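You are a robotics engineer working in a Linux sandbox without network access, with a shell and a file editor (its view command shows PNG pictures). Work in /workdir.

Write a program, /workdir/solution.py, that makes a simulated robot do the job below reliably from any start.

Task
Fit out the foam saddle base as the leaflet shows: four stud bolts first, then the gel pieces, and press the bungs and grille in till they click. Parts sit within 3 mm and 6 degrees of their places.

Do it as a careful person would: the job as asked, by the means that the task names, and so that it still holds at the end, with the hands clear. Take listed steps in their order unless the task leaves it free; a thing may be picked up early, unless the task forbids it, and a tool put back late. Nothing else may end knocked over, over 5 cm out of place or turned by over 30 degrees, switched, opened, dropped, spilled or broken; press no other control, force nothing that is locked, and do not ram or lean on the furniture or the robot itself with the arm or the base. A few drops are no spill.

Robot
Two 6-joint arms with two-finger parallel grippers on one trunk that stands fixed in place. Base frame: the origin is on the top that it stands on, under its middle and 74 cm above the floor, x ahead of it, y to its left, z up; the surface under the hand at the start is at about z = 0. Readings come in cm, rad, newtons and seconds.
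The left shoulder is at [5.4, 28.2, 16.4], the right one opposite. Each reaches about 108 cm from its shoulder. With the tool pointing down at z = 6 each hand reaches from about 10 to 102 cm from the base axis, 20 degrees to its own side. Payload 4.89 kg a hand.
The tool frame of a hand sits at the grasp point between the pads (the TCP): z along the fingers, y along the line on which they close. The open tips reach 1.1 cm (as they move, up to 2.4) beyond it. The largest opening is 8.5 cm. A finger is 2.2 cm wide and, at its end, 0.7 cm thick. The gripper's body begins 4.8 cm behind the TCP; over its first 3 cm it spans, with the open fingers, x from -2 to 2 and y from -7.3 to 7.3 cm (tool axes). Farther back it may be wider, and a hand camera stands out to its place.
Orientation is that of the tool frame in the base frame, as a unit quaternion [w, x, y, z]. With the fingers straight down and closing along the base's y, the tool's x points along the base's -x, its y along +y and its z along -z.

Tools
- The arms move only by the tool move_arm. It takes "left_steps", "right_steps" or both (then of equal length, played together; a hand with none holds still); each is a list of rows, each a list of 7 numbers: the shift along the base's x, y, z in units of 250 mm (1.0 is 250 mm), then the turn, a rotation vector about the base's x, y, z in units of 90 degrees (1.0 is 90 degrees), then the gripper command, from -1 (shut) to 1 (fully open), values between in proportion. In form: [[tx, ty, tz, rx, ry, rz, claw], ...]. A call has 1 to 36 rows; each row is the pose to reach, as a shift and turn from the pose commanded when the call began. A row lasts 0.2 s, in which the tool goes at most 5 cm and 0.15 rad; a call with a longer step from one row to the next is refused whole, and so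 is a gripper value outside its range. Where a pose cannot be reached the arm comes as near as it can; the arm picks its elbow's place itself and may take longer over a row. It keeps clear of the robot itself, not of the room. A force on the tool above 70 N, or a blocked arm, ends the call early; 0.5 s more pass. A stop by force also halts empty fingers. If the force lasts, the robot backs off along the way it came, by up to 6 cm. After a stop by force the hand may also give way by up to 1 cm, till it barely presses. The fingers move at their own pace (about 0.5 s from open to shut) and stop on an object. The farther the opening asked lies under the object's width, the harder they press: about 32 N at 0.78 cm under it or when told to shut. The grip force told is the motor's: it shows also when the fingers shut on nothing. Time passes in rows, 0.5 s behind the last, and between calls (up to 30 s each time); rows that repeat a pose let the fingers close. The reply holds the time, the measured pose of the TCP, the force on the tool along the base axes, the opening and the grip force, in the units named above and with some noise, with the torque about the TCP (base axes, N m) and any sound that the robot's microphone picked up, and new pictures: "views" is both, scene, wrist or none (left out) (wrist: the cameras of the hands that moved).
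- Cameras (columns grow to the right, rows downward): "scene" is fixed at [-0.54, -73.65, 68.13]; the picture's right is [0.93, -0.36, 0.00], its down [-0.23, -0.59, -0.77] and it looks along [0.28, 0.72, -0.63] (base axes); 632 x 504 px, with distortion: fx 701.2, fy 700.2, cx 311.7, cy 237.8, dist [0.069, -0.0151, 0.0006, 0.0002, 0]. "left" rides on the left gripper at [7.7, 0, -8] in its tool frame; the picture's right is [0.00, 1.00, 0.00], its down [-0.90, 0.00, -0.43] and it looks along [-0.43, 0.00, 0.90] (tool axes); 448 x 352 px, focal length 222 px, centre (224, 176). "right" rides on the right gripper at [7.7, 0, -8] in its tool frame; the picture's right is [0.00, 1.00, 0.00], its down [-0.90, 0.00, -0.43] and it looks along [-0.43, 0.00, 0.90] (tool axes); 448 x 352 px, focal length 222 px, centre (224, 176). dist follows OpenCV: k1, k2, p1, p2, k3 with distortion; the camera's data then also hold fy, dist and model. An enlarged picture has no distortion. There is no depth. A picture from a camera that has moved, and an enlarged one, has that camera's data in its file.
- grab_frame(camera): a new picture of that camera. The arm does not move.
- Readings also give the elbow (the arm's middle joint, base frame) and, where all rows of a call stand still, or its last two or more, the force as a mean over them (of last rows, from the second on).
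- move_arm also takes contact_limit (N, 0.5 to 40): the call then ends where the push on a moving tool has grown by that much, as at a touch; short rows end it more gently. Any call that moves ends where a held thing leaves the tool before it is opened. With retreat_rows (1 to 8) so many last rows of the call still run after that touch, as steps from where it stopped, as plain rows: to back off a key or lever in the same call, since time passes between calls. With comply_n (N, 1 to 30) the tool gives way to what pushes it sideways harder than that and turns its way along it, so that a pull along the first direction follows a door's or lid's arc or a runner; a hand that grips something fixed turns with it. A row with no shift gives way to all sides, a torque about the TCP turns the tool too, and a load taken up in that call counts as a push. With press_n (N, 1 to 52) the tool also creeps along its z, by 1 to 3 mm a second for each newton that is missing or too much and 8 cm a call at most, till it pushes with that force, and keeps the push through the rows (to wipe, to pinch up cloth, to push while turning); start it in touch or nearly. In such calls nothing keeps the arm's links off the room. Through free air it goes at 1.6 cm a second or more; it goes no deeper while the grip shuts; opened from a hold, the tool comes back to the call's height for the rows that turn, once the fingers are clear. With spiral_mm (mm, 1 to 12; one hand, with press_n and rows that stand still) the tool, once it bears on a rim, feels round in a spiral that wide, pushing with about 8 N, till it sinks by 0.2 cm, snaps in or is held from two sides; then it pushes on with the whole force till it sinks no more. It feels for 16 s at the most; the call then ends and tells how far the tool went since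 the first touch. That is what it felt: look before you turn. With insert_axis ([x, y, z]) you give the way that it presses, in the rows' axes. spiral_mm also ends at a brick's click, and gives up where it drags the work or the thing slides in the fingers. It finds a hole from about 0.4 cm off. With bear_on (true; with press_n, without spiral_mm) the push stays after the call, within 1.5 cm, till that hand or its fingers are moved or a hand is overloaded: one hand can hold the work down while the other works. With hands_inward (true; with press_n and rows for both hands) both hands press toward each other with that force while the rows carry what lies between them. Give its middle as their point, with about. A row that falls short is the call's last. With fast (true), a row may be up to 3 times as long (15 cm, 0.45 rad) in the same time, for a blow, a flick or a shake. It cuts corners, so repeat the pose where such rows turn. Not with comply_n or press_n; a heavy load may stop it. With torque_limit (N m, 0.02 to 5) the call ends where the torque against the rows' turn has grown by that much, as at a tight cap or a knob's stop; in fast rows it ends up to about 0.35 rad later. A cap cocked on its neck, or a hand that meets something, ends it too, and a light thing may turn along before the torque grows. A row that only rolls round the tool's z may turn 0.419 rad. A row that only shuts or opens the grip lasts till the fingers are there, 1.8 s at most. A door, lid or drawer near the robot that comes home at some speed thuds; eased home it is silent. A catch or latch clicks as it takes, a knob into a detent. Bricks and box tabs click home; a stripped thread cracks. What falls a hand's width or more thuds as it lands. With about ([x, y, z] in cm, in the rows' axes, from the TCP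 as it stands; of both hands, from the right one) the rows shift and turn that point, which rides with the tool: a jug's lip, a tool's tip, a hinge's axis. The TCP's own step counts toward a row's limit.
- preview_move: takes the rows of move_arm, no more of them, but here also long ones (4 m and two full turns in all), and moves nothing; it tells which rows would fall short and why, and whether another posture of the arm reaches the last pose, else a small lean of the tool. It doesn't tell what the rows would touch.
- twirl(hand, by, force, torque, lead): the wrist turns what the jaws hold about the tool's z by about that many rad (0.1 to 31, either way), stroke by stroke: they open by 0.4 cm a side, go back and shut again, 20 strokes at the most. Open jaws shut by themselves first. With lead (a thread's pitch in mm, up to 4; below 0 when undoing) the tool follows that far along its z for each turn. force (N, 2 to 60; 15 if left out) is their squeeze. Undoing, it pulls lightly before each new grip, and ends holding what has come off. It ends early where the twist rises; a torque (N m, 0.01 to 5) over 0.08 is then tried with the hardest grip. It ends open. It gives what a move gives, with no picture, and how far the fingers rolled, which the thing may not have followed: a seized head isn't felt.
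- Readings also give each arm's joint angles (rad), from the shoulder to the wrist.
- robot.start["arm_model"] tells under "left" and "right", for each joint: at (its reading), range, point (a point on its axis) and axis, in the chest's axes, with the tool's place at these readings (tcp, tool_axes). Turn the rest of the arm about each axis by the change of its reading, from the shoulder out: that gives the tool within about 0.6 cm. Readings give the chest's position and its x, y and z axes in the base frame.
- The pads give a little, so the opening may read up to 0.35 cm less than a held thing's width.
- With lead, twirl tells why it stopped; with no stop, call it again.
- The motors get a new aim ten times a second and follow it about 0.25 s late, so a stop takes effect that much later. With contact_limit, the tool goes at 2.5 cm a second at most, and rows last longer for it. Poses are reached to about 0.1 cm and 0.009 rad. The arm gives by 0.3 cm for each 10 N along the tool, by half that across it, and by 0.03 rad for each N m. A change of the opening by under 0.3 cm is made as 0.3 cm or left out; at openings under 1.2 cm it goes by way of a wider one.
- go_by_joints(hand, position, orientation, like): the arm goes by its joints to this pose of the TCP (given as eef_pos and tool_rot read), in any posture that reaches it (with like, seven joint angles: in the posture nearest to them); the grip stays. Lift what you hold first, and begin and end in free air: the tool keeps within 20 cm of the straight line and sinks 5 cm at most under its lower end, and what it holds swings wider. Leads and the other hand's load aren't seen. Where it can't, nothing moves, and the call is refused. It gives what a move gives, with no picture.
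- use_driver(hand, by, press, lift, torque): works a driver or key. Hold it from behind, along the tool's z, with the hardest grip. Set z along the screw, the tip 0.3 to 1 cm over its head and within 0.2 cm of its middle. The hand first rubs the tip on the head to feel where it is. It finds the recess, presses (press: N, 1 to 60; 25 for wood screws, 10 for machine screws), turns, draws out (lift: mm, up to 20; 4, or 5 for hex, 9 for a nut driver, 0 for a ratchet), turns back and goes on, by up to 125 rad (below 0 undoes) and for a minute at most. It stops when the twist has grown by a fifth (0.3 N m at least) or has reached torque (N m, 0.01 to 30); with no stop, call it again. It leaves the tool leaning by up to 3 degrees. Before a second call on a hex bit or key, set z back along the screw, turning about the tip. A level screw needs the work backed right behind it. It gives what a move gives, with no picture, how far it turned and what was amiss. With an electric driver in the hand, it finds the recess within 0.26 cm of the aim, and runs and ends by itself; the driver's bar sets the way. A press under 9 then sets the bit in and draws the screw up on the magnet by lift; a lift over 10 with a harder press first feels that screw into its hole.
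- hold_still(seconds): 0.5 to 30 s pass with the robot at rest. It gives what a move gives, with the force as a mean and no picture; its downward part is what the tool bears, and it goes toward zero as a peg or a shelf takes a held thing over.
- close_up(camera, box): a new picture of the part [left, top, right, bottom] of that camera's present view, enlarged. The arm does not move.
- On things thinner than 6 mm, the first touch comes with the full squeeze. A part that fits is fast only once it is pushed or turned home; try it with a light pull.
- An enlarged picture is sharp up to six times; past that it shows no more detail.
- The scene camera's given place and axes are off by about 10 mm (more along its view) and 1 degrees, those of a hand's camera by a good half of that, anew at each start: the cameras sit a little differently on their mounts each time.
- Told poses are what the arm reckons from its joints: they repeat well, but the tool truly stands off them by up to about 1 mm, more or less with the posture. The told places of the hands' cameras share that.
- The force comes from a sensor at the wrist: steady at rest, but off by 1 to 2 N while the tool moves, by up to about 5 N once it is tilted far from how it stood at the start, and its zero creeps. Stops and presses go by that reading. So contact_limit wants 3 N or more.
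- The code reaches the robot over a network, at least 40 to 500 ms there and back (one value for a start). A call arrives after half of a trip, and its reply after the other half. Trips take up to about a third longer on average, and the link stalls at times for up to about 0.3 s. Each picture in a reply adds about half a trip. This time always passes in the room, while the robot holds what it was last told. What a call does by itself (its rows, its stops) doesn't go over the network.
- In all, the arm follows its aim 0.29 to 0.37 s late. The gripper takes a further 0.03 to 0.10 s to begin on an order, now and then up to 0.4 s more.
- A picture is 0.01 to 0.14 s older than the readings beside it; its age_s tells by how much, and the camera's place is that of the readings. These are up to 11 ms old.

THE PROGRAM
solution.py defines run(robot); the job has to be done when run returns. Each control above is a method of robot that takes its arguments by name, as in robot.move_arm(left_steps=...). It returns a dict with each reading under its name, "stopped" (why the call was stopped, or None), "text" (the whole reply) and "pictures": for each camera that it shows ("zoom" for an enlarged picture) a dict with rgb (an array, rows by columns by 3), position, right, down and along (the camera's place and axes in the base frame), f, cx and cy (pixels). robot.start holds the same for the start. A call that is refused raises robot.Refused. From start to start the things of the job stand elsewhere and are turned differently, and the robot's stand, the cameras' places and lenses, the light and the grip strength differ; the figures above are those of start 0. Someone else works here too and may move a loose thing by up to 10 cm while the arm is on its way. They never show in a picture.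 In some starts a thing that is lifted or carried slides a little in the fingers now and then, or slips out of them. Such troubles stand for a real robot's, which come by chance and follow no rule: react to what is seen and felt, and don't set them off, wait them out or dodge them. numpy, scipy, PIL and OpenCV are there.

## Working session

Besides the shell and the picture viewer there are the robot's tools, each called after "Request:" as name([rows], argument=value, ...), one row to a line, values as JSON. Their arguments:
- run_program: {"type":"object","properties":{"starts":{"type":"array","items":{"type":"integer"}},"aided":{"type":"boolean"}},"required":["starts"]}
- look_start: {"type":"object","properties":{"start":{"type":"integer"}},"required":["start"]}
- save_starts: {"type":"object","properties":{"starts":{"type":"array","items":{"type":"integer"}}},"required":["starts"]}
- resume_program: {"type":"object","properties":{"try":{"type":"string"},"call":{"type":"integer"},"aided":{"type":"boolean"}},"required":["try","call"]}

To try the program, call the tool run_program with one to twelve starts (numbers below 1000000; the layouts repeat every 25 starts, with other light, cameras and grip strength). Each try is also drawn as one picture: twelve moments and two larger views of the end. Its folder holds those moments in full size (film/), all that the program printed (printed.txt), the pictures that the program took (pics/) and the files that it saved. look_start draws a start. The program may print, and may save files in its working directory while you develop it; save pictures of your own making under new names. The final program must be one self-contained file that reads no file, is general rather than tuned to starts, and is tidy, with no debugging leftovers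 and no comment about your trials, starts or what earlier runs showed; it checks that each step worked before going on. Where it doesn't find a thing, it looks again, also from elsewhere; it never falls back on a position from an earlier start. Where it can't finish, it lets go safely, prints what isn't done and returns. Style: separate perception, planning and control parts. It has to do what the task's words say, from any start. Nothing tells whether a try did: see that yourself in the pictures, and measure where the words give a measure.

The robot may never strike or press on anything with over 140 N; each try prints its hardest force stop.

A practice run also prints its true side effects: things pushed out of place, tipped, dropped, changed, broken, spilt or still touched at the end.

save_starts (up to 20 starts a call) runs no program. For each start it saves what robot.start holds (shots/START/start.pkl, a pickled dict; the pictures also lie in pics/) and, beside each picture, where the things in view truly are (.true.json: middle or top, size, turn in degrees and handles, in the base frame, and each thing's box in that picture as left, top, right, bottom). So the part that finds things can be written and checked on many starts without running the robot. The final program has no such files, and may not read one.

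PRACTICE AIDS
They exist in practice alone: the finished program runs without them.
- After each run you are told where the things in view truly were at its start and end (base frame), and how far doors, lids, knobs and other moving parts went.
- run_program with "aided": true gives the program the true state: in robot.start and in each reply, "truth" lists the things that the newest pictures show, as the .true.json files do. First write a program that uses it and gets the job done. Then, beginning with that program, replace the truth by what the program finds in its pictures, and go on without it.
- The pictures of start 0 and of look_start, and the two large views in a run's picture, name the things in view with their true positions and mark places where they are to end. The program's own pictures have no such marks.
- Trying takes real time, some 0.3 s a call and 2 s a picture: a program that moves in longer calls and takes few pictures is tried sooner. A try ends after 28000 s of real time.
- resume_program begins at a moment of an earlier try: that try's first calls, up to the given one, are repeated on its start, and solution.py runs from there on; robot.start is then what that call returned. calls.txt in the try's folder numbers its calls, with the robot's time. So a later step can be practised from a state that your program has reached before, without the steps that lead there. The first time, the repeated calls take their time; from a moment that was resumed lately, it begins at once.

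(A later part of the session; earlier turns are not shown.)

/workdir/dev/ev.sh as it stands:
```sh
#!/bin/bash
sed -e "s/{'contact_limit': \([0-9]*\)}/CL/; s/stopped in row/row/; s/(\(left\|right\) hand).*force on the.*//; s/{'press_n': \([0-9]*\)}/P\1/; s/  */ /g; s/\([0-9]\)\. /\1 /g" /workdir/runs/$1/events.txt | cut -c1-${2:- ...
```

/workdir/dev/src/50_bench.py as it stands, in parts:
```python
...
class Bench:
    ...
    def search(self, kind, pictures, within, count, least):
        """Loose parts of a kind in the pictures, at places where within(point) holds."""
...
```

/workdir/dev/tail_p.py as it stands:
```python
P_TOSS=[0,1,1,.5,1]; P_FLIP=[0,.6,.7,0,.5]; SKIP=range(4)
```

```bash
cd /workdir && cat dev/src/50* dev/src/52*
```

```text
CALIBRATION_VIEWS = [(27, -50, 25), (25, 20, 0), (27, 20, 40), (27, 110, 20), (42, 60, 15)]
SURVEY_TILES = [(10, 15), (10, 35), (-6, 35), (-6, 15), (-22, 15), (-22, 35)]
CLOSE_OFFSETS = [(6, 3, 10), (-1.5, 0, 9)]
POSSIBLE, CERTAIN = 0.2, 0.27     # qualities of a fit


class Bench:
    """Keeps track of where things are, by looking.  One arm works; the other is parked."""

    def __init__(self, robot):
        self.arms = [Arm(robot, "left"), Arm(robot, "right")]
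        self.arm = self.arms[-1]
        self.board = self.saddle = None
        self.loose = []     # parts as last seen
        self.fitted = []    # seats that hold their part
        self.blanks = []    # sightings that a close look did not bear out

    def terrain(self, parts=None, arm=None):
        """The terrain with these loose parts (else all), as an arm finds it."""
        if self.saddle is None:
            return Terrain.unseen()
        idle = next(other for other in self.arms if other is not (arm or self.arm))
        parts = (self.loose if parts is None else parts) + [
            Part(seat.kind, self.saddle @ seat.pose) for seat in self.fitted]
        return Terrain(self.board, self.saddle, TRUNK + [idle.linkage.parked_shoulder]
                       + [each.linkage.plinth for each in self.arms]
                       + [solid for part in parts for solid in part.solids])

    @property
    def clicks(self):
        return sum(arm.clicks for arm in self.arms)

    @property
    def empty_seats(self):
        return [seat for seat in SEATS if seat not in self.fitted]

    def besides(self, part):
        return [other for other in self.loose if other is not part]

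    def lies_in(self, part, seat):
        offset = part.middle - part.kind.middle(self.saddle @ seat.pose)
        return part.kind is seat.kind and part.upright and norm(offset) < 0.35

    def spares(self, kind):
        return [part for part in self.loose
                if part.kind is kind and not any(self.lies_in(part, seat) for seat in SEATS)]

    def mark_fitted(self, seat):
        seated = Part(seat.kind, self.saddle @ seat.pose)
        self.loose = [part for part in self.loose if norm((part.middle - seated.middle)[:2]) > 1.5]
        self.fitted.append(seat)

    def park(self):
        self.arm.go([self.arm.linkage.parked], self.terrain())

    def use(self, arm):
        if arm is not self.arm:
            self.park()
            self.arm = arm

    def view(self, target, size, distance, yaw, tilt):
        """A picture of a target from about this distance and direction, in degrees."""
        terrain, arm = self.terrain(), self.arm
        arm.opening = FULL_OPENING
        arm.go(camera_views(terrain, target, distance, yaw * arm.linkage.inward, tilt), terrain)
        return arm.look(target, size)

    def views(self, requests):
        """The pictures of those of the requested views that can be reached."""
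        pictures = []
        for request in requests:
            with suppress(Trouble):
                pictures.append(self.view(*request))
        return pictures

    def locate_saddle(self):
        for view in ((42, 30, 8), (48, 70, 20), (40, -20, 25)):
            saddle = find_saddle(self.view(TABLE_MIDDLE, 200, *view), self.fitted)
            if saddle is not None:
                self.saddle = levelled(saddle)
                if self.board is None or norm((self.saddle - self.board)[:3, 3]) > 1:
                    self.board = self.saddle
                return
        raise Trouble("the saddle base is not to be seen")

    def track_saddle(self, target, covering=()):
        """Measure the saddle anew from where the hand is, since it lies loose."""
        for size, reaches in ((14, (9, 6, 4, 2)), (26, (14, 10, 6, 4, 2))):
            picture = self.arm.look(target, size)
            saddle = follow_saddle(picture, self.saddle, self.fitted, reaches, covering)
            if saddle is not None:
                self.saddle = saddle
                return picture
        raise SaddleLost("the saddle base is not where it was")

    def calibrate_camera(self):
        """Find how the working hand's camera sits on its mount, and its colour cast."""
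        for swerve in (0, 25, -25):
            self.locate_saddle()
            pictures = self.views([(self.saddle[:3, 3], 22, distance, yaw + swerve, tilt)
                                   for distance, yaw, tilt in CALIBRATION_VIEWS])
            result = calibrate(pictures, self.saddle)
            if result:
                self.arm.camera.eye, self.saddle = result
                self.board = self.saddle
                self.arm.camera.gain = self.arm.camera.gain * white_balance(pictures, self.saddle)
                return
        raise Trouble(f"the {self.arm.name} camera could not be calibrated")

    def far_half(self, swerve=0):
        """Pictures of the half of the table that lies across from the working arm."""
        side = self.arm.linkage.inward
        return self.views([(place(self.board, (x, y * side, -6)), 27, 34,
                            swerve + (70 if x > -10 else 110), 20 if y > 20 else 5)
                           for x, y in SURVEY_TILES])

    def prepare(self):
        for arm in self.arms:
            arm.go([shifted(arm.aim, X * min(OPEN_SPACE - arm.aim[0, 3], 0))], self.terrain())
        pictures = []
        for arm in self.arms:
            self.use(arm)
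            self.calibrate_camera()
            pictures += self.far_half()
        self.take_stock(pictures, lambda point: True)

    def search(self, kind, pictures, within, count, least):
        """Loose parts of a kind in the pictures, at places where within(point) holds."""
        terrain = self.terrain([])
        taken = [part.middle for part in self.blanks if part.kind is kind] + [
            place(self.saddle @ seat.pose, kind.grip) for seat in self.fitted
            if seat.kind.colour == kind.colour]

        def wanted(point):
            return (within(point) and terrain.in_work_area(point)
                    and all(norm((point - other)[:2]) > 1.5 for other in taken))

        return find_parts(kind, pictures, terrain, wanted, count, least) if pictures else []

    def take_stock(self, pictures, within):
        """Replace what is known of the loose parts in a region by what the pictures show."""
        self.loose = [part for part in self.loose if not within(part.middle)]
        for kind in KINDS:
            count = (sum(seat.kind is kind for seat in self.empty_seats)
                     - sum(part.kind is kind and part.quality > 0.5 for part in self.loose))
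            if count > 0:
                self.loose += self.search(kind, pictures, within, count, POSSIBLE)

    def look_around(self, point):
        target = np.r_[point[:2], min(self.terrain([]).height(point), SADDLE_TOP) + 1]
        pictures = self.views([(target, 28, 34, yaw, tilt) for yaw, tilt in ((20, 22), (70, 0), (120, 22))])
        self.take_stock(pictures, lambda other: norm((other - point)[:2]) < 13)

    def look_everywhere(self, swerve):
        pictures = []
        for arm in sorted(self.arms, key=lambda arm: arm is not self.arm):
            self.use(arm)
            pictures += self.far_half(swerve) + self.views([(self.saddle[:3, 3], 27, 34, swerve, 10)])
        self.blanks = self.blanks[len(self.blanks) // 2 + 1:]
        self.take_stock(pictures, lambda point: True)

    def come_close(self, target, offset, yaw):
        arm, terrain = self.arm, self.terrain()
        arm.opening = FULL_OPENING
        arm.go(close_views(arm.linkage, terrain, target, offset, yaw), terrain)

    def examine(self, sighting, yaw):
        """The part as a close look from two places shows it."""
        target, pictures = sighting.middle, []
        for offset in CLOSE_OFFSETS:
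            self.come_close(target, offset, yaw)
            pictures.append(self.arm.look(target, sighting.kind.size + 3))
        found = self.search(sighting.kind, pictures, lambda p: norm((p - target)[:2]) < 3, 1, CERTAIN)
        self.loose = [part for part in self.besides(sighting)
                      if not any(norm(part.middle - other.middle) < 1 for other in found)] + found
        if not found:
            self.blanks.append(sighting)
            raise Trouble(f"no {sighting.kind.name} shows where one was seen")
        return found[0]

    def inspect(self, seat):
        """Whether a part lies in the seat, as seen from one of two sides."""
        target, yaw = place(self.saddle, seat.pose[:3, 3] * (1, 1, 0)), yaw_of(self.arm.aim)
        for swerve in (0, 1.5):
            self.come_close(target, (2, 0, 9), yaw + swerve)
            unknown = np.vstack([place(self.saddle, seat.rim) + Z * lift for lift in (0, 1)])
            if is_seated(self.track_saddle(target, [unknown]), seat, self.saddle):
                return True
        return False

    def review(self):
        """Look at each fitted part that still shows, and strike off any that has left its seat."""
        for seat in [seat for seat in self.fitted if seat.kind is not BOLT]:
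            if not self.inspect(seat):
                self.fitted.remove(seat)


ATTEMPTS, ROUNDS = 12, 3
APPROACH, HOVER = 3.0, 3.0
GEL_PRESS, CATCH_PRESS = 8, 26
PRESS_POINTS = [(0, 0), (0.3, 0), (-0.3, 0), (0, 0.3), (0, -0.3), (0, 0)]   # in lengths and widths
PECKS = [[(0, 0), (0, 0)], [(0, 0), *disc(0.12, 6)], [(0, 0), *disc(0.24, 8)], disc(0.38, 10)]


class Fitter:
    """Brings a part into one seat."""

    def __init__(self, bench, seat):
        self.bench, self.seat, self.kind = bench, seat, seat.kind
        self.hold = None        # the pose of the held part in the tool frame
        self.earlier_clicks = bench.clicks
        self.setbacks = []      # the arm and the place of each attempt that failed

    @property
    def arm(self):
        return self.bench.arm

    @property
    def clicked(self):
        return self.bench.clicks > self.earlier_clicks

    def grasp_choices(self, arm, part):
        """Grasps that let the part be fitted; after them, those that let it be turned or moved."""
        kind, linkage, terrain = self.kind, arm.linkage, self.bench.terrain(self.bench.besides(part), arm)
        for grasp in islice(grasps(linkage, part, terrain, fitting_holds(kind)), 40):
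            if placements(linkage, self.seat, grasp, terrain):
                yield grasp
        for grasp in islice(grasps(linkage, part, terrain, turning_holds(kind)), 40):
            poses = set_downs(linkage, kind, grasp, turned_attitudes(kind, grasp.hold), terrain)
            if next(poses, None) is not None:
                yield replace(grasp, cost=grasp.cost + 5, fitting=False)
        for grasp in islice(grasps(linkage, part, terrain, rescue_holds(kind)), 20):
            yield replace(grasp, cost=20, fitting=False)

    def choices(self):
        """Parts, each with an arm to take it and a likely yaw of the hand, best first.

        What lies on the saddle goes first.  What seems out of reach may yet get a closer look.
        """
        ranked = []
        for part, arm in product(self.bench.spares(self.kind), self.bench.arms):
            grasp, offset = next(self.grasp_choices(arm, part), None), part.middle - arm.linkage.base
            cost, yaw = (grasp.cost, yaw_of(grasp.pose)) if grasp else (30 - norm(offset) / 10, bearing(offset))
            cost += sum(1 + (other is arm) for other, at in self.setbacks if norm(at - part.middle) < 2)
            cost += (arm is not self.arm) + 10 * max(0.5 - part.quality, 0)
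            in_the_way = part.quality > CERTAIN and part.middle[2] > SADDLE_TOP - POCKET_DEPTH
            ranked.append((cost - 15 * in_the_way, (part, arm, yaw)))
        return cheapest_first(ranked)

    def pick(self, part):
        """Take hold of the part.  Returns the grasp in which it is held."""
        arm, terrain = self.arm, self.bench.terrain()
        for grasp in self.grasp_choices(arm, part):
            before = backed_off(grasp.pose, APPROACH)
            way = arm.route(before, terrain, [grasp.pose, shifted(grasp.pose, Z * APPROACH)])
            if way:
                break
        else:
            raise Trouble(f"the {arm.name} hand cannot get at the part")
        arm.opening = grasp.opening
        arm.travel(way)
        if not still_there(arm.look(part.middle, self.kind.size + 3), part, self.bench.terrain([])):
            raise Trouble("the part is no longer where it was")
        if arm.follow([grasp.pose], 0.5, contact_limit=TOUCH):
            arm.set_opening(0)
        if abs(arm.width - grasp.width) > 0.3:
            arm.set_opening(grasp.opening)
            arm.travel([before], 1)
            raise Trouble("the fingers did not close on the part")
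        self.bench.loose.remove(part)
        self.hold = shifted(grasp.hold, step_between(arm.pose, grasp.pose)[:3] * (1, 0, 1))
        arm.load = place(self.hold, self.kind.corners)
        return replace(grasp, hold=self.hold)

    def measure_hold(self, grasp):
        """See how the part sits in the fingers now."""
        picture = self.arm.look(self.kind.middle(self.arm.pose @ grasp.hold), self.kind.size + 2)
        part = fit_held(picture, self.kind, grasp.hold)
        if part.quality > POSSIBLE:
            self.hold = inv(picture.tool) @ part.pose
            self.arm.load = place(self.hold, self.kind.corners)

    def insert(self, grasp):
        """Lower the held part into its recess, as far as the fingers allow, and let it go."""
        arm, bench, terrain, depth = self.arm, self.bench, self.bench.terrain(), -self.seat.pose[2, 3]
        for goal in placements(arm.linkage, self.seat, grasp, terrain):
            home = bench.saddle @ goal @ inv(grasp.hold)
            above = shifted(home, Z * (depth + HOVER))
            way = arm.route(straightened(above), terrain, [above, shifted(home, Z * self.kind.guided)])
            if way:
                break
        else:
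            raise Trouble(f"the {arm.name} hand cannot get at the seat")
        for offsets in PECKS:
            arm.travel(way)
            self.measure_hold(grasp)
            held = Part(self.kind, arm.pose @ self.hold)
            bench.track_saddle(place(bench.saddle @ goal, Z * depth), held.solids)
            home = bench.saddle @ goal @ inv(self.hold)
            short = release_height(home, grasp.width, bench.terrain())
            if short > self.kind.guided + 0.15:
                raise Trouble("the part has slid too far in the fingers")
            if self.peck([shifted(home, above[:3, :3] @ (x, y, 0) * (1, 1, 0)) for x, y in offsets], short):
                return arm.let_go()
            way = [above, straightened(above)]
        raise Trouble("the part does not go in")

    def peck(self, homes, short):
        """Lower the tool toward each of these poses in turn, till the part enters its recess.

        A part that meets its catch at the very mouth would tip over if it were let go there,
        so it is pressed through at once.
        """
        arm, height = self.arm, -self.seat.pose[2, 3]
        way = [shifted(homes[0], Z * (height + HOVER))]
        for home in homes:
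            arm.travel(way + [shifted(home, Z * (height + 0.5))], 1)
            if self.kind.catch > self.kind.guided:
                if arm.push(home, CATCH_PRESS) < self.kind.guided and not self.clicked:
                    raise Trouble("the part goes in without a click")
                entered = self.clicked
            else:
                free = arm.follow([shifted(home, Z * short)], 0.2, contact_limit=TOUCH)
                height = arm.pose[2, 3] - home[2, 3]
                entered = free or height < self.kind.guided
            if entered:
                return True
            way = [shifted(home, Z * (height + 0.5))]
        return False

    def set_down(self, grasp):
        """Put the held part on the board, as nearly upright as the hand can turn it."""
        arm, terrain = self.arm, self.bench.terrain()
        self.measure_hold(grasp)
        attitudes = [*turned_attitudes(self.kind, self.hold), [grasp.pose[:3, :3]] * 2]
        poses = set_downs(arm.linkage, self.kind, replace(grasp, hold=self.hold), attitudes, terrain)
        with suppress(NoWay):   # then it is lowered right where it is
            arm.reach(([shifted(pose, Z * APPROACH), pose] for pose in poses), terrain)
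        arm.lower(terrain)
        self.bench.loose.append(Part(self.kind, arm.pose @ self.hold, 0))
        arm.let_go()

    def bring(self, sighting, yaw):
        """Take a part to the seat; or, if it lies badly or does not go in, set it down anew."""
        grasp = self.pick(self.bench.examine(sighting, yaw))
        try:
            self.arm.travel([shifted(self.arm.aim, Z * APPROACH)], 1)
            if grasp.fitting:
                self.insert(grasp)
        finally:
            if self.arm.holding:
                self.set_down(grasp)

    def press(self):
        """Push the part down with the shut fingers.  Tells whether it is home then."""
        arm, terrain = self.arm, self.bench.terrain()
        arm.opening = 0
        for point in np.array(PRESS_POINTS) * (self.kind.length, self.kind.width):
            poses = press_poses(arm.linkage, self.seat, point, terrain)
            above, home = arm.reach([[backed_off(pose, APPROACH), pose] for pose in poses], terrain)
            height = arm.push(home, CATCH_PRESS if self.kind.catch else GEL_PRESS)
            arm.travel([above], 1.5)
            if abs(height) < 0.2 and (self.clicked or not self.kind.catch):
                return True
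        return False

    def attempt(self, number):
        """One go at the seat.  Tells whether it holds its part afterwards."""
        bench, choices = self.bench, self.choices()
        if choices:
            sighting, arm, yaw = choices[0]
            self.setbacks.append((arm, sighting.middle))
            arm.parted_at = sighting.middle
            with self.reporting():
                bench.use(arm)
                self.bring(sighting, yaw)
        last_seen = self.arm.parted_at
        may_be_in = not choices or norm((last_seen - (bench.saddle @ self.seat.pose)[:3, 3])[:2]) < 8
        if may_be_in and bench.inspect(self.seat) and (self.kind is BOLT or self.press()):
            return True
        if choices and number % 4 < 3:
            bench.look_around(last_seen)
        else:
            bench.look_everywhere(swerve=(-40, 25, 0)[number % 3])
        return False

    @contextmanager
    def reporting(self):
        """Tell of a trouble and carry on."""
        try:
            yield
        except Trouble as trouble:
            print(f"{self.seat.name}: {trouble}; looking again")
            if isinstance(trouble, SaddleLost):
                self.bench.locate_saddle()

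    def fit(self):
        for number in range(ATTEMPTS):
            with self.reporting():
                if self.attempt(number):
                    return self.bench.mark_fitted(self.seat)
        raise Trouble(f"the {self.seat.name} could not be fitted")


def run(robot):
    bench = Bench(robot)
    try:
        bench.prepare()
        for _ in range(ROUNDS):
            for seat in bench.empty_seats:
                Fitter(bench, seat).fit()
            bench.review()
            if not bench.empty_seats:
                break
    except Trouble as trouble:
        print(f"Stopped: {trouble}")
    with suppress(Trouble):
        bench.park()
    missing = ", ".join(seat.name for seat in bench.empty_seats)
    print(f"Not fitted: {missing}" if missing else "All parts are fitted.")
```

```bash
cd /workdir && dev/build.sh dev/spy.py dev/tail_d.py dev/tail_s.py dev/tail_p.py && echo built; cat dev/t9.py dev/t8.py dev/t6.py dev/lg.py dev/fake.py dev/ed.py
```

```text
built
from lg import *
# crispness of the underside ring on whichever end faces up, for all examine records
def crisp(p,kind,pose):
    ring=kind.corners[kind.corners[:,2]==0]
    inner=cv2.erode(p.cover([place(pose,kind.corners)]).astype(np.uint8),np.ones((11,11)))>0
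    pts,dirs=along_loop(ring,.1); px=p.project(place(pose,pts)); ah=unit(p.project(place(pose,pts+.01*dirs))-px); n=ah[:,::-1]*(-1,1); s=p.shows(px,p.fingers|~inner)
    hp=p.rgb-cv2.GaussianBlur(p.rgb,(0,0),2)
    return [Edges.search(p,hp,f*grain(p),3,pts[s],px[s],n[s]) for f in (1,1.5,2.5)]
for r in sorted(glob.glob('/workdir/runs/'+sys.argv[1])):
    r=r.split('/')[-1]; L=load(r); out=[]
    for i,l in enumerate(L):
        if l['tag']=='examine' and l.get('found') and KN[l['kind']] in (PAD,STRIP,BUNG):
            k=KN[l['kind']]; pose=l['found'][0][0]
            if pose[2,2]>0: pose=pose@frame(turn(X*np.pi),Z*k.height)
            T=min([t for t in l['truth'] or [] if NM.get(t['name']) is k],key=lambda t:norm(l['target']-t['centre']),default=None)
            E=[crisp(pic(x),k,pose) for x in L[i-1:i+1]]
            out.append('%s%d:%s'%(k.name[-3:],T['tilt'],'/'.join('%d'%(100*agreement(pose,e,1.0)) for e in zip(*E))))
    print(r[9:],*out)
from lg import *
# draw logged held / saddle fits: run idx...
L=load(sys.argv[1]); ims=[]
for i in map(int,sys.argv[2:]):
    l=L[i]; p=pic(l); im=raw(l).copy()
    if 'hold' in l: draw(p,[Part(KN[l['kind']],l['pose'])],im)
    elif 'found' in l: draw(p,[Part(KN[l['kind']],q) for q,_ in l['found']],im)
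    elif 'saddle' in l:
        s=l['saddle']; print(i,l['hand'],s[:3,3],np.degrees(bearing(s[:3,0])).round(2),'q',round(l.get('sq',0),2))
        for loop in seat_loops(p,s,SEATS[:l.get('fitted',0)]):
            for u in p.project(place(s,along_loop(loop,.15)[0])): cv2.circle(im,tuple(np.clip(u,-99,999).round().astype(int)),0,(0,0,255),-1)
    cv2.putText(im,str(i),(3,14),0,.5,(0,255,255)); ims.append(im)
mont(ims,3,'/tmp/a.png')
from lg import *
# examine again: run:index pairs
ims=[]
for a in sys.argv[1:]:
    r,i=a.split(':'); i=int(i); L=load(r); l=L[i]; P=[pic(x) for x in L[i-1:i+1]]; k=KN[l['kind']]; ter=Terrain(l['saddle'],l['saddle']); t=time.time()
    F=find_parts(k,P,ter,lambda p:norm((p-l['target'])[:2])<3,3,.1)
    T=min([t for t in l['truth'] or [] if NM.get(t['name']) is k],key=lambda t:norm(l['target']-t['centre']),default=None)
    print(a,'%.1fs'%(time.time()-t),T and (T['centre'],T['tilt']),[(f.middle.round(2),round(np.degrees(angle_between(f.pose[:3,2],Z))),round(float(f.quality),2)) for f in F])
    ims+=crops(Tracker(k,P,ter),F[0],340) if F else [raw(x)[:340,50:390] for x in L[i-1:i+1]]
mont(ims,4,'/tmp/a.png')
import sys;sys.path[:0]=['/workdir','/workdir/dev']
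from solution import *
from mont import mont
import pickle,time,glob
np.set_printoptions(precision=3,suppress=True,linewidth=170)
KN={k.name:k for k in KINDS}
def load(r): return pickle.load(open(glob.glob(f'/workdir/runs/{r}/log.pkl')[0],'rb'))
def dec(l):
    return l['data'] if 'rgb' in l['data'] else dict(l['data'],rgb=cv2.imdecode(l['data']['png'],1))
def pic(l):
    c=Camera(l['mount']); c.eye=l['eye']; c.gain=l.get('gain',c.gain); return Picture(dec(l),c,l['width'])
def raw(l): return np.ascontiguousarray(dec(l)['rgb'][:,:,::-1])
def draw(p,parts,im=None,col=(0,0,255)):
    im=p.rgb[:,:,::-1].astype(np.uint8).copy() if im is None else im
    for q in parts:
        for u in silhouette(p,q.kind.solids,q.pose,.1)[1]: cv2.circle(im,tuple(np.clip(u,-99,999).round().astype(int)),0,col,-1)
    return im
def crops(tr,part,size=300):
    ims=[]
    for e in tr.edges(part.pose,.05,tr.plain):
        p=e.picture; c=p.project(part.middle); r=(max(part.kind.length,part.kind.height)/2+.7)*p.scale(part.middle); k=size/2/r
        if not e.sought: continue
        im=cv2.warpAffine(p.rgb[:,:,::-1].astype(np.uint8),np.array([[k,0,size/2-k*c[0]],[0,k,size/2-k*c[1]]]),(size,size),flags=cv2.INTER_CUBIC)
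        for u in silhouette(p,part.kind.solids,part.pose)[1]: cv2.circle(im,tuple(((u-c)*k+size/2).round().astype(int)),0,(0,0,255),-1)
        for u in e.pixels: cv2.circle(im,tuple(((u-c)*k+size/2).round().astype(int)),1,(0,255,0),-1)
        cv2.putText(im,'%.2f'%agreement(part.pose,[e],.6+.008*p.scale(part.middle)),(3,14),0,.5,(0,255,255)); ims.append(im)
    return ims
NM={'stud bolt':BOLT,'large gel pad':PAD,'slim gel strip':STRIP,'orange bung':BUNG,'vent grille':GRILLE}
from lg import *
class Fake:
    class Refused(Exception): pass
    def __init__(s,n=0): s.start=pickle.load(open(f'/workdir/shots/{n}/start.pkl','rb'))
    def preview_move(s,**k): return {'text':'every row is in reach'}
def bench(n=0,saddle=None):
    b=Bench(Fake(n)); b.saddle=flat(35,0,7.5) if saddle is None else saddle; return b
def sub(f,a,b,n=1):
    import glob
    p=glob.glob('/workdir/dev/src/'+f+'*')[0]
    s=open(p).read(); assert s.count(a)>=1,(f,a); open(p,'w').write(s.replace(a,b) if n==0 else s.replace(a,b,n))

def cut(f,a,b,new):
    import glob
    p=glob.glob('/workdir/dev/src/'+f+'*')[0]; s=open(p).read(); i=s.index(a); j=s.index(b,i) if b else len(s); open(p,'w').write(s[:i]+new+s[j:])
```

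Request:
run_program(starts=[119,120,121,105], aided=true)

```text
start 119: the program ran to its end; ended at 1880 s after 959 calls; force stops 0; side effects: none; picture: runs/021_start119/film.png
truly, at the start (base frame, cm): stud bolt middle [17.6, 15.0, 2.4], turned 68.0 degrees; stud bolt middle [16.8, 25.8, 2.4], turned 46.0 degrees; stud bolt middle [29.0, 19.0, 3.6], turned -90.0 degrees; stud bolt middle [29.0, 24.0, 3.6], turned -90.0 degrees; large gel pad middle [16.7, -11.9, 1.5], turned -69.0 degrees; large gel pad middle [22.3, -28.1, 2.0], turned -154.0 degrees; slim gel strip middle [40.9, -14.7, 2.0], turned 3.0 degrees; slim gel strip middle [37.9, -28.0, 2.0], turned 125.0 degrees; orange bung middle [38.4, 14.0, 2.0], turned -66.0 degrees; orange bung middle [39.0, 24.5, 2.0], turned -36.0 degrees; vent grille middle [47.2, 15.7, 2.0], turned 43.0 degrees; gel leaflet middle [63.1, -0.4, 13.3], turned -89.0 degrees; foam saddle base middle [36.2, 0.0, 5.2], turned -90.0 degrees; gel work board middle [35.5, 0.0, 2.3], turned -90.0 degrees; yellow cloth middle [37.6, 48.2, 1.8], its own corners [[26.0, 44.4, 0.1], [35.1, 47.7, 0.1], [49.4, 57.7, 0.1], [38.6, 43.6, 5.5]], 21% lying open
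truly, at the end (base frame, cm): stud bolt middle [17.6, 15.0, 2.4], turned 68.0 degrees; stud bolt middle [16.8, 25.8, 2.4], turned 46.0 degrees; stud bolt middle [29.0, 19.0, 3.6], turned -90.0 degrees; stud bolt middle [29.0, 24.0, 3.6], turned -90.0 degrees; large gel pad middle [53.5, -0.5, 2.4], turned -178.0 degrees; large gel pad middle [28.6, 5.3, 7.3], turned -90.0 degrees; slim gel strip middle [36.3, -3.6, 7.3], turned 116.0 degrees; slim gel strip middle [36.2, 3.8, 7.3], turned -115.0 degrees; orange bung middle [46.0, 0.1, 7.3], turned 145.0 degrees; orange bung middle [52.5, 7.2, 1.8], turned 19.0 degrees; vent grille middle [30.9, 0.0, 7.3], turned -89.0 degrees; foam saddle base middle [36.1, 0.1, 5.2], turned -90.0 degrees; gel work board middle [35.5, 0.0, 2.3], turned -90.0 degrees; gel leaflet middle [63.1, -0.4, 13.3], turned -89.0 degrees
left large gel pad: the part is no longer where it was; looking again
right large gel pad: the left hand cannot get at the part; looking again
right large gel pad: no large gel pad shows where one was seen; looking again
right large gel pad: no large gel pad shows where one was seen; looking again
right large gel pad: the left hand cannot get at the part; looking again
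right large gel pad: the right hand cannot get at the part; looking again
right large gel pad: the right hand cannot get at the part; looking again
right large gel pad: no large gel pad shows where one was seen; looking again
FAILED the right large gel pad could not be fitted
left slim gel strip: the left hand cannot get at the part; looking again
right slim gel strip: the left hand cannot get at the part; looking again
rear bung: the left hand cannot get at the part; looking again
rear bung: the right hand cannot get at the part; looking again
rear bung: the right hand cannot get at the part; looking again
rear bung: the right hand cannot get at the part; looking again
rear bung: the left hand cannot get at the part; looking again
rear bung: the left hand cannot get at the part; looking again
rear bung: the left hand cannot get at the part; looking again
rear bung: the right hand cannot get at the part; looking again
FAILED the rear bung could not be fitted
t 1880 cpu 769 pics 257 previews [33, 276]

start 120: the program ran to its end; ended at 1258 s after 714 calls; force stops 0; side effects: none; picture: runs/021_start120/film.png
truly, at the start (base frame, cm): stud bolt middle [24.0, 19.0, 3.6], turned -90.0 degrees; stud bolt middle [24.0, 24.0, 3.6], turned -90.0 degrees; stud bolt middle [30.2, 14.2, 3.6], turned -97.0 degrees; stud bolt middle [29.0, 24.0, 3.6], turned -90.0 degrees; large gel pad middle [14.3, -11.1, 0.8], turned -165.0 degrees; large gel pad middle [20.5, -29.2, 2.0], turned 36.0 degrees; slim gel strip middle [38.3, -18.2, 2.0], turned 31.0 degrees; slim gel strip middle [38.3, -25.8, 2.0], turned 42.0 degrees; orange bung middle [36.5, 17.0, 2.0], turned -90.0 degrees; orange bung middle [39.7, 22.1, 2.0], turned -4.0 degrees;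 vent grille middle [45.6, 15.4, 2.0], turned 63.0 degrees; gel leaflet middle [63.0, 1.1, 13.3], turned -91.0 degrees; foam saddle base middle [36.2, 0.0, 5.2], turned -90.0 degrees; yellow cloth middle [37.6, 48.2, 1.8], its own corners [[26.0, 44.4, 0.1], [35.1, 47.7, 0.1], [49.4, 57.6, 0.1], [38.7, 43.6, 5.5]], 21% lying open; gel work board middle [35.5, 0.0, 2.3], turned -90.0 degrees
truly, at the end (base frame, cm): stud bolt middle [24.0, 19.0, 3.6], turned -90.0 degrees; stud bolt middle [24.0, 24.0, 3.6], turned -90.0 degrees; stud bolt middle [30.2, 14.2, 3.6], turned -97.0 degrees; stud bolt middle [29.0, 24.0, 3.6], turned -90.0 degrees; large gel pad middle [28.7, -5.1, 7.3], turned 90.0 degrees; large gel pad middle [28.7, 5.3, 7.3], turned -90.0 degrees; slim gel strip middle [36.3, -3.7, 7.3], turned 116.0 degrees; slim gel strip middle [36.3, 3.7, 7.3], turned 64.0 degrees; orange bung middle [39.9, -19.1, 2.0], turned 84.0 degrees; vent grille middle [31.0, 0.1, 7.3], turned 90.0 degrees; foam saddle base middle [36.2, 0.0, 5.2], turned -90.0 degrees; gel work board middle [35.5, 0.0, 2.3], turned -90.0 degrees; gel leaflet middle [63.0, 1.1, 13.3], turned -91.0 degrees
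rear bung: the part slipped out of the fingers; looking again
FAILED the rear bung could not be fitted
vent grille: the left hand cannot get at the part; looking again
t 1258 cpu 124 pics 177 previews [24, 189]

start 121: the program ran to its end; ended at 1431 s after 847 calls; force stops 0; side effects: gel bung1 on the floor; picture: runs/021_start121/film.png
truly, at the start (base frame, cm): stud bolt middle [24.0, 19.0, 3.6], turned -90.0 degrees; stud bolt middle [16.7, 21.9, 2.4], turned 60.0 degrees; stud bolt middle [29.0, 19.0, 3.6], turned -90.0 degrees; stud bolt middle [29.0, 24.0, 3.6], turned -90.0 degrees; large gel pad middle [15.4, -6.9, 0.8], turned 66.0 degrees; large gel pad middle [21.8, -30.8, 2.0], turned -50.0 degrees; slim gel strip middle [41.9, -14.3, 2.0], turned -102.0 degrees; slim gel strip middle [38.5, -26.7, 2.0], turned 36.0 degrees; orange bung middle [36.5, 17.0, 2.0], turned -90.0 degrees; orange bung middle [42.7, 27.9, 2.0], turned 59.0 degrees; vent grille middle [41.4, 15.7, 2.0], turned -172.0 degrees; gel leaflet middle [63.4, -1.6, 13.3], turned -89.0 degrees; foam saddle base middle [36.2, 0.0, 5.2], turned -90.0 degrees; yellow cloth middle [37.6, 48.2, 1.8], its own corners [[26.0, 44.4, 0.1], [35.1, 47.7, 0.1], [49.4, 57.6, 0.1], [38.7, 43.6, 5.5]], 21% lying open; gel work board middle [35.5, 0.0, 2.3], turned -90.0 degrees
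truly, at the end (base frame, cm): stud bolt middle [24.0, 19.0, 3.6], turned -90.0 degrees; stud bolt middle [16.7, 21.9, 2.4], turned 60.0 degrees; stud bolt middle [29.0, 19.0, 3.6], turned -90.0 degrees; stud bolt middle [29.0, 24.0, 3.6], turned -90.0 degrees; large gel pad middle [28.4, -5.2, 7.3], turned -92.0 degrees; large gel pad middle [28.6, 5.2, 7.3], turned -91.0 degrees; slim gel strip middle [36.0, -3.9, 7.3], turned 115.0 degrees; slim gel strip middle [36.2, 3.5, 7.3], turned 63.0 degrees; orange bung middle [46.0, -0.3, 7.3], turned 16.0 degrees; vent grille middle [30.9, -0.1, 7.3], turned 88.0 degrees; foam saddle base middle [36.1, -0.2, 5.2], turned -91.0 degrees; gel work board middle [35.5, 0.0, 2.3], turned -90.0 degrees; gel leaflet middle [63.4, -1.6, 13.3], turned -89.0 degrees
left large gel pad: the right hand cannot get at the part; looking again
front bung: the part slipped out of the fingers; looking again
FAILED the rear bung could not be fitted
vent grille: the right hand cannot get at the part; looking again
t 1431 cpu 321 pics 222 previews [36, 236]

start 105: the program ran to its end; ended at 1680 s after 892 calls; force stops 0; side effects: gel bung0 on the floor; picture: runs/021_start105/film.png
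truly, at the start (base frame, cm): stud bolt middle [19.6, 8.8, 3.6], turned -5.0 degrees; stud bolt middle [12.9, 19.1, 2.4], turned -123.0 degrees; stud bolt middle [24.0, 14.0, 3.6], turned -90.0 degrees; stud bolt middle [24.0, 19.0, 3.6], turned -90.0 degrees; large gel pad middle [30.6, -37.9, 1.5], turned 137.0 degrees; large gel pad middle [10.5, -27.8, 0.8], turned 168.0 degrees; slim gel strip middle [43.5, -21.0, 2.0], turned 137.0 degrees; slim gel strip middle [32.0, -27.0, 2.0], turned -102.0 degrees; orange bung middle [31.5, 12.0, 2.0], turned -90.0 degrees; orange bung middle [34.7, 22.6, 2.0], turned 108.0 degrees; vent grille middle [40.0, 12.0, 2.0], turned -75.0 degrees; gel leaflet middle [58.0, -5.0, 13.3], turned -90.0 degrees; foam saddle base middle [31.2, -5.0, 5.2], turned -90.0 degrees
truly, at the end (base frame, cm): stud bolt middle [19.6, 8.8, 3.6], turned -5.0 degrees; stud bolt middle [12.9, 19.1, 2.4], turned -123.0 degrees; stud bolt middle [24.0, 14.0, 3.6], turned -90.0 degrees; stud bolt middle [24.0, 19.0, 3.6], turned -90.0 degrees; large gel pad middle [23.5, 0.2, 7.3], turned -90.0 degrees; large gel pad middle [23.7, -10.2, 7.3], turned -90.0 degrees; slim gel strip middle [31.2, -8.5, 7.3], turned 117.0 degrees; slim gel strip middle [31.2, -1.2, 7.3], turned -115.0 degrees; orange bung middle [41.0, -4.8, 7.3], turned 167.0 degrees; vent grille middle [25.9, -5.0, 7.3], turned -89.0 degrees; foam saddle base middle [31.2, -4.9, 5.2], turned -89.0 degrees; gel work board middle [30.5, -5.0, 2.3], turned -90.0 degrees; gel leaflet middle [58.0, -5.0, 13.3], turned -90.0 degrees
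right large gel pad: the left hand cannot get at the part; looking again
right slim gel strip: the left hand cannot get at the part; looking again
FAILED the rear bung could not be fitted
t 1680 cpu 150 pics 234 previews [39, 250]
```

```bash
cd /workdir; dev/ev.sh 021_start120 130
```

```text
 132.6 23 stock [('bolt', 30, 14, 4, 0, 0.68), ('bolt', 24, 24, 4, 0, 0.65), ('bolt', 29, 24, 4, 0, 0.64), ('bolt', 24, 19, 4, 0, 
 132.6 23 == left large gel pad
 132.6 23 -- call 96
 188.3 25 examine left [ 20.6 -29.1 2 ] tilt 0 q0.73 err[0.06 0.12 0.02] tilt0
 200.3 26 pick w7.59 lean43 cost2.18 
 203.0 27 held q0.73 [-0 0.08 0.11] [-0.4 -7.8 0.6] err[ 0.07 0.14 -0.07] tilt1
 211.3 27 play CL dz0.21 z3.32 [-4 1 2.] row 15 
 215.6 27 set down [ 27.9 -22 2.2] 0
 227.3 30 stock [(' pad', 28, -22, 2, 0, 0.65), ('trip', 38, -26, 2, 4, 0.69), ('trip', 38, -18, 2, 4, 0.69)]
 227.3 30 -- call 129
 239.9 32 examine left [ 27.9 -22 2 ] tilt 0 q0.82 err[0.01 0.12 0.02] tilt0
 248.4 33 pick w4.99 lean0 cost0.00 
 255.9 34 held q0.80 [-0.08 0.07 -0.01] [0.2 0.3 0.5] err[ 0.02 0.16 -0.04] tilt1
 269.3 36 seated True err[0.07 0.11 0.01] tilt0
 281.4 36 play CL dz0.49 z10.46 [0 2 2.] row 20 
 283.8 36 == right large gel pad
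 283.8 36 -- call 157
 293.4 38 examine left [ 14.4 -11 0.8] tilt 1 q0.69 err[0.06 0.1 0.05] tilt0
 306.8 39 pick w4.99 lean1 cost0.00 
 313.5 39 TOSS False [36.9 6.8 10.9]
 326.3 42 stock [('bolt', 30, 14, 4, 0, 0.72), (' pad', 41, 12, 2, 6, 0.61), ('bung', 37, 17, 2, 0, 0.74), ('ille', 46, 16, 2, 3, 
 326.3 42 -- call 181
 338.8 44 examine left [40.9 11.7 2.3] tilt 2 q0.78 err[-0.03 0.16 0.31] tilt180
 347.3 45 pick w4.99 lean2 cost0.03 
 355.0 46 held q0.70 [-0.12 0.07 0.14] [ 0 -1.6 0.4] err[0.05 0.15 0.12] tilt177
 368.2 48 seated True err[0.03 0.13 0.01] tilt180
 375.6 48 play CL dz0.48 z10.45 [1 1 1.] row 20 
 378.1 48 == left slim gel strip
 378.1 48 -- call 208
 385.4 50 examine left [ 38.3 -18 2.1] tilt 0 q0.77 err[0.03 0.16 0.08] tilt0
 396.6 51 pick w5.28 lean44 cost3.52 
 399.2 52 held q0.92 [0.02 0.08 0.03] [-0.6 0.3 -0.6] err[0.04 0.17 0.06] tilt0
 411.5 52 set down [ 27.8 -21.9 2.1] 1
 423.0 55 stock [('trip', 38, -26, 2, 2, 0.75), ('trip', 28, -22, 2, 2, 0.66)]
 423.0 55 -- call 235
 434.6 57 examine left [ 38.3 -25.6 2 ] tilt 0 q0.82 err[0.04 0.16 0.04] tilt0
 443.0 58 pick w1.87 lean0 cost0.00 
 449.7 59 held q0.85 [-0.08 0.07 0 ] [-0.4 -0.3 0.4] err[0.04 0.07 0.06] tilt1
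 462.0 61 seated True err[0.03 0.18 0.01] tilt0
 469.4 61 play CL dz0.49 z10.46 [0 0 2.] row 20 
 471.9 61 == right slim gel strip
 471.9 61 -- call 262
 479.1 63 examine left [ 27.8 -21.9 2.1] tilt 2 q0.77 err[-0.01 0.13 0.07] tilt0
 490.4 64 pick w5.28 lean42 cost3.45 
 493.0 65 held q0.93 [-0.04 0.08 -0.01] [-0.3 -0 0.2] err[ 0.07 0.15 -0.02] tilt0
 506.1 65 set down [ 39.8 -19 2.1] 0
 518.8 68 stock [('trip', 40, -19, 2, 4, 0.63)]
 518.8 68 -- call 289
 528.8 70 examine left [ 39.9 -19 2 ] tilt 0 q0.81 err[0.06 0.14 0.02] tilt0
 537.1 71 pick w1.91 lean0 cost0.00 
 543.6 72 held q0.81 [-0.09 0.08 -0 ] [ 0 -0.3 0.1] err[ 0.07 0.11 -0.05] tilt0
 555.9 74 seated True err[-0.01 0.18 0.01] tilt0
 563.4 74 play CL dz0.48 z10.45 [0 1 1.] row 20 
 565.8 74 == front bung
 565.8 74 -- call 316
 574.0 76 examine left [36.5 17.1 2 ] tilt 1 q0.89 err[-0 0.14 0.01] tilt0
 582.6 77 pick w2.31 lean0 cost0.00 
 590.7 78 held q0.91 [-0.02 0.08 -0.01] [ 0.5 -0.3 -0.1] err[0.04 0.17 0 ] tilt1
 597.6 79 play CL dz1.82 z9.91 [ 1 -0 2.] row 16 
 604.1 80 seated True err[-0.05 0.11 0 ] tilt0
 615.6 80 play CL dz1.75 z10.45 [0 1 1.] row 11 
 618.1 80 == rear bung
 618.1 80 -- call 344
 624.6 82 examine left [39.7 22.2 2.1] tilt 1 q0.92 err[-0.05 0.14 0.11] tilt0
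 633.1 83 pick w2.31 lean0 cost0.00 
 639.2 83 TOSS False [26.7 6.8 10.7]
 652.3 86 stock [('bolt', 30, 14, 4, 0, 0.69), ('bolt', 24, 19, 4, 0, 0.65), ('bung', 27, 7, 9, 0, 0.82)]
 652.3 86 -- call 368
 661.2 88 examine left [26.6 6.9 9 ] tilt 2 q0.88 err[-0.05 0.22 0.13] tilt0
 669.4 89 pick w2.31 lean2 cost0.00 
 673.2 89 !! play the part slipped out of the fingers
 684.2 92 stock [('bolt', 30, 14, 4, 0, 0.72), ('bolt', 24, 19, 4, 0, 0.67)]
 684.2 92 -- call 391
 688.3 93 seated False err[-4.2 0.14 0 ] tilt0
 693.2 94 seated False err[-4.21 0.17 0 ] tilt0
 765.6 108 stock [('bolt', 30, 14, 4, 0, 0.66), ('bolt', 24, 24, 4, 0, 0.65), ('bolt', 29, 24, 3, 0, 0.64), ('bolt', 24, 19, 4, 0,
 765.6 108 -- call 455
 784.0 110 examine right [9.1 5.1 1.2] tilt 91 q0.78 err[-0.04 0.05 0.04] tilt92
 793.3 111 pick w1.61 lean30 cost20.00 TURN
 795.9 112 held q0.77 [ 0.15 0.03 -0.06] [-0.2 17.5 0.7] err[-0.02 0.09 0.03] tilt92
 815.9 112 set down [ 39.9 -19 2.4] 91
 887.3 126 stock [('bolt', 30, 14, 4, 0, 0.67), ('bolt', 29, 24, 4, 0, 0.59), ('bolt', 24, 24, 4, 0, 0.56), ('bolt', 24, 19, 4, 0,
 887.3 126 -- call 520
 907.3 128 examine left [ 40.5 -19.1 2.5] tilt 88 q0.73 err[0.04 0.13 0.06] tilt92
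 919.3 129 pick w2.35 lean44 cost7.36 TURN
 922.0 130 held q0.86 [0.01 0.07 0.02] [ 0.2 0.6 -0.2] err[0.02 0.16 0.06] tilt92
 936.1 130 set down [ 39.9 -19 2.4] 20
 947.2 133 stock [('bung', 40, -19, 2, 7, 0.77)]
 947.2 133 -- call 547
 955.0 135 examine left [ 39.7 -18.9 2.1] tilt 179 q0.76 err[0.1 0.18 0.06] tilt180
 968.4 136 pick w2.35 lean45 cost18.48 TURN
 971.0 137 held q0.92 [ 0.06 0.05 -0.02] [ 0.2 -0.2 1.9] err[0.08 0.19 0.07] tilt180
 984.8 137 set down [ 30.9 -21.9 2.6] 90
 996.4 140 stock [('bung', 31, -22, 2, 89, 0.75)]
 996.4 140 -- call 574
1008.4 142 examine left [ 31 -21.9 2.4] tilt 91 q0.82 err[-0.01 0.1 0.04] tilt92
1020.0 143 pick w2.35 lean55 cost7.05 TURN
1022.6 144 held q0.91 [-0.08 0.06 -0 ] [-0.6 -1.2 1.1] err[ 0.02 0.18 -0.05] tilt90
1039.9 144 set down [ 39.9 -19 2.4] 89
1054.9 147 stock [('bung', 40, -19, 2, 89, 0.79)]
1054.9 147 -- call 603
1081.4 149 examine right [ 39.8 -18.9 2.4] tilt 88 q0.76 err[-0.01 0.01 0.01] tilt92
1092.4 150 pick w2.35 lean34 cost7.13 TURN
1095.0 151 held q0.93 [ 0.06 0.03 -0.01] [ 0.1 0 -0.2] err[-0.07 0.02 -0.07] tilt92
1108.9 151 set down [ 39.9 -18.9 2.3] 11
1180.3 165 stock [('bolt', 30, 14, 4, 0, 0.65), ('bolt', 29, 24, 3, 0, 0.59), ('bolt', 24, 19, 4, 0, 0.59), ('bolt', 24, 24, 4, 0,
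1180.3 165 !! fit the rear bung could not be fitted
1180.3 165 == vent grille
1180.3 165 -- call 671
1198.6 167 examine left [45.6 15.6 2.1] tilt 2 q1.00 err[-0.02 0.18 0.06] tilt0
1198.6 167 !! pick the left hand cannot get at the part
1210.0 170 stock [('ille', 46, 16, 2, 2, 1.01)]
1210.0 170 -- call 686
1219.4 172 examine left [45.6 15.6 2 ] tilt 2 q1.01 err[-0.01 0.18 0.03] tilt0
1227.7 173 pick w2.11 lean1 cost0.00 
1233.8 174 held q0.81 [-0.08 0.08 0 ] [ 0.8 -1.2 0.3] err[ 0.05 0.13 -0.06] tilt1
1246.2 176 seated True err[ 0.13 0.1 -0.08] tilt0
1255.2 176 play CL dz1.72 z10.45 [1 2 2.] row 10 
```

```bash
cd /workdir && dev/ev.sh 021_start121 130 | sed -n '/front bung/,/rear bung/p'; echo; dev/ev.sh 021_start105 130 | sed -n '1,/left slim/p'
```

```text
 541.2 74 == front bung
 541.2 74 -- call 313
 548.5 76 examine left [42.6 27.9 2 ] tilt 0 q0.90 err[-0.09 -0.05 -0 ] tilt0
 556.9 77 pick w2.32 lean0 cost0.00 
 563.0 77 !! play the part slipped out of the fingers
 574.4 80 stock [('bung', 36, 17, 2, 3, 0.76), ('bung', 42, 11, 2, 90, 0.77), ('ille', 41, 16, 2, 0, 0.92)]
 574.4 80 -- call 336
 586.0 82 examine left [36.4 17 2 ] tilt 1 q0.91 err[-0.08 -0.02 -0 ] tilt0
 594.2 83 pick w2.32 lean0 cost0.00 
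 600.6 83 TOSS False [24.3 -5.4 10.3]
 613.4 86 stock [('bung', 16, -6, 1, 3, 0.83)]
 613.4 86 -- call 360
 624.9 88 examine left [16.3 -5.8 0.8] tilt 1 q0.84 err[-0.07 -0.08 -0.03] tilt0
 638.3 89 pick w2.32 lean0 cost0.18 
 644.9 90 held q0.88 [ 0.17 -0.08 -0 ] [ 0 0.3 -0.2] err[-0.09 -0.03 -0.03] tilt1
 651.7 91 play CL dz1.78 z9.94 [ 0 -0 2.] row 17 
 657.8 92 seated True err[-0.07 0 -0 ] tilt2
 669.2 92 play CL dz1.80 z10.50 [0 0 3.] row 10 
 671.6 92 == rear bung

 145.7 23 stock [('bolt', 24, 19, 3, 0, 0.61), ('bolt', 19, 9, 4, 0, 0.57), ('bolt', 24, 14, 3, 0, 0.56), ('bolt', 13, 19, 2, 0, 0
 145.7 23 == left large gel pad
 145.7 23 -- call 84
 171.1 25 examine right [ 30.6 -37.9 1.5] tilt 13 q0.74 err[-0.01 0.03 -0.01] tilt15
 181.0 26 pick w5.09 lean14 cost1.04 
 188.3 26 TOSS False [33.8 -9.1 10.9]
 203.3 29 stock [(' pad', 34, -9, 8, 2, 0.66)]
 203.3 29 -- call 109
 215.3 31 examine right [33.9 -9.4 8.3] tilt 0 q0.75 err[-0.1 0.11 0.01] tilt0
 225.5 32 pick w4.99 lean0 cost0.00 
 236.1 33 held q0.91 [ 0.03 0.03 -0 ] [-0.5 -0.3 -0.3] err[-0.02 0.04 -0.04] tilt1
 250.5 35 seated False err[-0.05 0.09 -0 ] tilt0
 260.9 36 seated True err[-0.01 0.1 0.01] tilt0
 270.4 36 play CL dz0.52 z10.49 [ 0 -0 2.] row 20 
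 272.9 36 == right large gel pad
 272.9 36 -- call 141
 303.4 38 examine left [ 10.6 -27.8 0.8] tilt 0 q0.84 err[ 0.06 0.03 -0.02] tilt0
 303.4 38 !! pick the left hand cannot get at the part
 319.2 41 stock [(' pad', 11, -28, 1, 4, 0.75)]
 319.2 41 -- call 167
 328.4 43 examine left [ 10.6 -27.8 0.8] tilt 0 q0.83 err[0.06 0.03 0 ] tilt0
 338.3 44 pick w4.99 lean11 cost20.00 TURN
 341.1 45 held q0.89 [-0.14 0.12 0.03] [ 0.4 -0.5 0.1] err[ 0.03 -0.03 -0.04] tilt1
 359.2 45 set down [ 22.8 -23.9 2 ] 1
 372.1 48 stock [(' pad', 23, -24, 2, 6, 0.65), ('trip', 32, -27, 2, 3, 0.68)]
 372.1 48 -- call 195
 384.1 50 examine left [ 22.8 -23.9 2 ] tilt 0 q0.90 err[ 0.09 -0 0.01] tilt0
 396.4 51 pick w4.99 lean0 cost0.02 
 402.6 52 held q0.81 [0.06 0.1 0.04] [-0.3 0 0.3] err[0.01 0.06 0.05] tilt0
 417.3 54 seated True err[ 0 0.1 -0 ] tilt0
 425.6 54 play CL dz0.59 z10.55 [ 0 -0 1.] row 20 
 428.0 54 == left slim gel strip
```

```bash
cd /workdir && python3 - <<'E'
import glob,re
for f in sorted(glob.glob('runs/0*/events.txt')):
    L=open(f).read().split('\n'); n=0; cur=''; out=[]; tp=0
    for l in L:
        if '==' in l: cur=l.split()[-1]
        if ' pick w' in l: n+=1; tp=float(l.split()[0])
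        if 'slipped' in l: out.append('SLIP#%d %s +%.1fs'%(n,cur,float(l.split()[0])-tp))
        m=re.search(r'held q(\S+) \[(.*?)\] \[(.*?)\]',l)
        if m:
            d=list(map(float,m[2].split())); a=list(map(float,m[3].split()))
            if max(abs(d[0]),abs(d[2]))>.22 or max(map(abs,a))>4: out.append('slide#%d %s %s %s'%(n,cur,d,a))
    print(f[5:-11],n,*out,sep=' | ')
E
```

```text
013_start0 | 16 | slide#1 bolt [-0.27, 0.02, 0.24] [-0.4, -6.4, -0.1] | slide#1 bolt [-1.14, 0.0, 1.06] [-0.3, 16.0, -0.2] | slide#1 bolt [1.35, -0.01, -1.34] [-0.2, -9.6, 0.1] | SLIP#7 pad +2.0s | slide#10 strip [-0.1, -0.06, 0.08] [0.2, 4.7, 0.2]
013_start2 | 16 | slide#1 bolt [-0.16, 0.08, 0.25] [0.5, -3.7, -0.1]
013_start3 | 5
013_start4 | 18 | slide#1 bolt [-0.31, -0.02, 0.38] [-0.2, -7.0, -0.0] | slide#1 bolt [0.16, 0.01, -0.24] [-0.8, 7.5, -0.4] | slide#3 bolt [-0.23, -0.0, 0.31] [0.0, 0.7, -0.0] | slide#16 bung [0.12, -0.09, 0.25] [0.1, 0.6, 0.0] | slide#17 bung [-0.08, 0.0, 0.3] [0.1, 0.5, -0.1] | SLIP#18 bung +2.2s
016_start0 | 11
016_start13 | 3
016_start17 | 16 | SLIP#16 bung +2.0s
016_start2 | 6 | slide#2 bolt [0.08, 0.08, 0.02] [-0.7, -5.5, -0.2] | slide#6 bolt [-0.06, 0.04, -0.28] [1.8, -6.8, 0.0] | slide#6 bolt [-0.05, 0.03, -0.37] [1.3, -9.2, 0.1] | slide#6 bolt [-0.1, 0.02, -0.4] [2.0, -12.2, 0.6]
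016_start3 | 11 | slide#1 bolt [0.01, 0.08, 0.3] [0.5, -0.3, 0.0] | slide#9 bung [0.03, 0.08, 0.36] [0.2, -1.4, 0.0]
016_start4 | 14 | SLIP#1 bolt +40.3s | slide#5 pad [-0.16, 0.02, 0.04] [1.2, 0.4, -6.0] | SLIP#9 bung +2.0s | slide#13 grille [-0.26, -0.03, -0.04] [-0.5, -4.4, 0.6] | SLIP#13 grille +5.0s | slide#14 grille [-0.32, -0.1, -0.04] [-0.5, 5.9, -1.0]
017_start0 | 11
017_start1 | 12 | SLIP#11 grille +1.9s
017_start13 | 12
017_start18 | 5
017_start23 | 13
017_start4 | 11 | slide#11 grille [-0.04, -0.1, 0.33] [-0.1, -0.7, 0.2]
019_start105 | 5 | slide#4 bolt [-0.04, 0.03, -0.38] [1.5, 0.6, 0.8]
019_start106 | 11
019_start107 | 11 | slide#2 bolt [-0.11, -0.06, -0.27] [0.6, 0.5, 0.1] | slide#3 bolt [-0.3, -0.08, -0.02] [-1.4, 1.8, -0.3] | slide#7 strip [-0.04, -0.08, 0.35] [0.0, -0.9, -0.1]
019_start108 | 12 | SLIP#6 pad +5.7s
019_start109 | 11 | slide#6 pad [-0.54, 0.03, 0.35] [0.2, -4.3, 0.1]
019_start110 | 11
019_start111 | 13
019_start112 | 11
019_start114 | 16 | slide#11 bung [0.95, 0.11, -0.39] [-0.2, -14.2, -1.3] | SLIP#14 bung +4.9s | slide#16 bung [-0.09, 0.12, 0.11] [-0.2, -7.5, -0.4]
019_start115 | 12
019_start116 | 12
019_start18 | 11 | slide#2 bolt [-0.24, 0.02, -0.03] [-0.3, 1.0, 0.1] | slide#9 bung [0.01, -0.09, 0.54] [0.1, 0.9, -0.2]
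020_start107 | 2
021_start105 | 11
021_start119 | 11
021_start120 | 17 | slide#1 pad [-0.0, 0.08, 0.11] [-0.4, -7.8, 0.6] | SLIP#11 bung +3.8s | slide#12 bung [0.15, 0.03, -0.06] [-0.2, 17.5, 0.7]
021_start121 | 12 | SLIP#8 bung +6.1s
```

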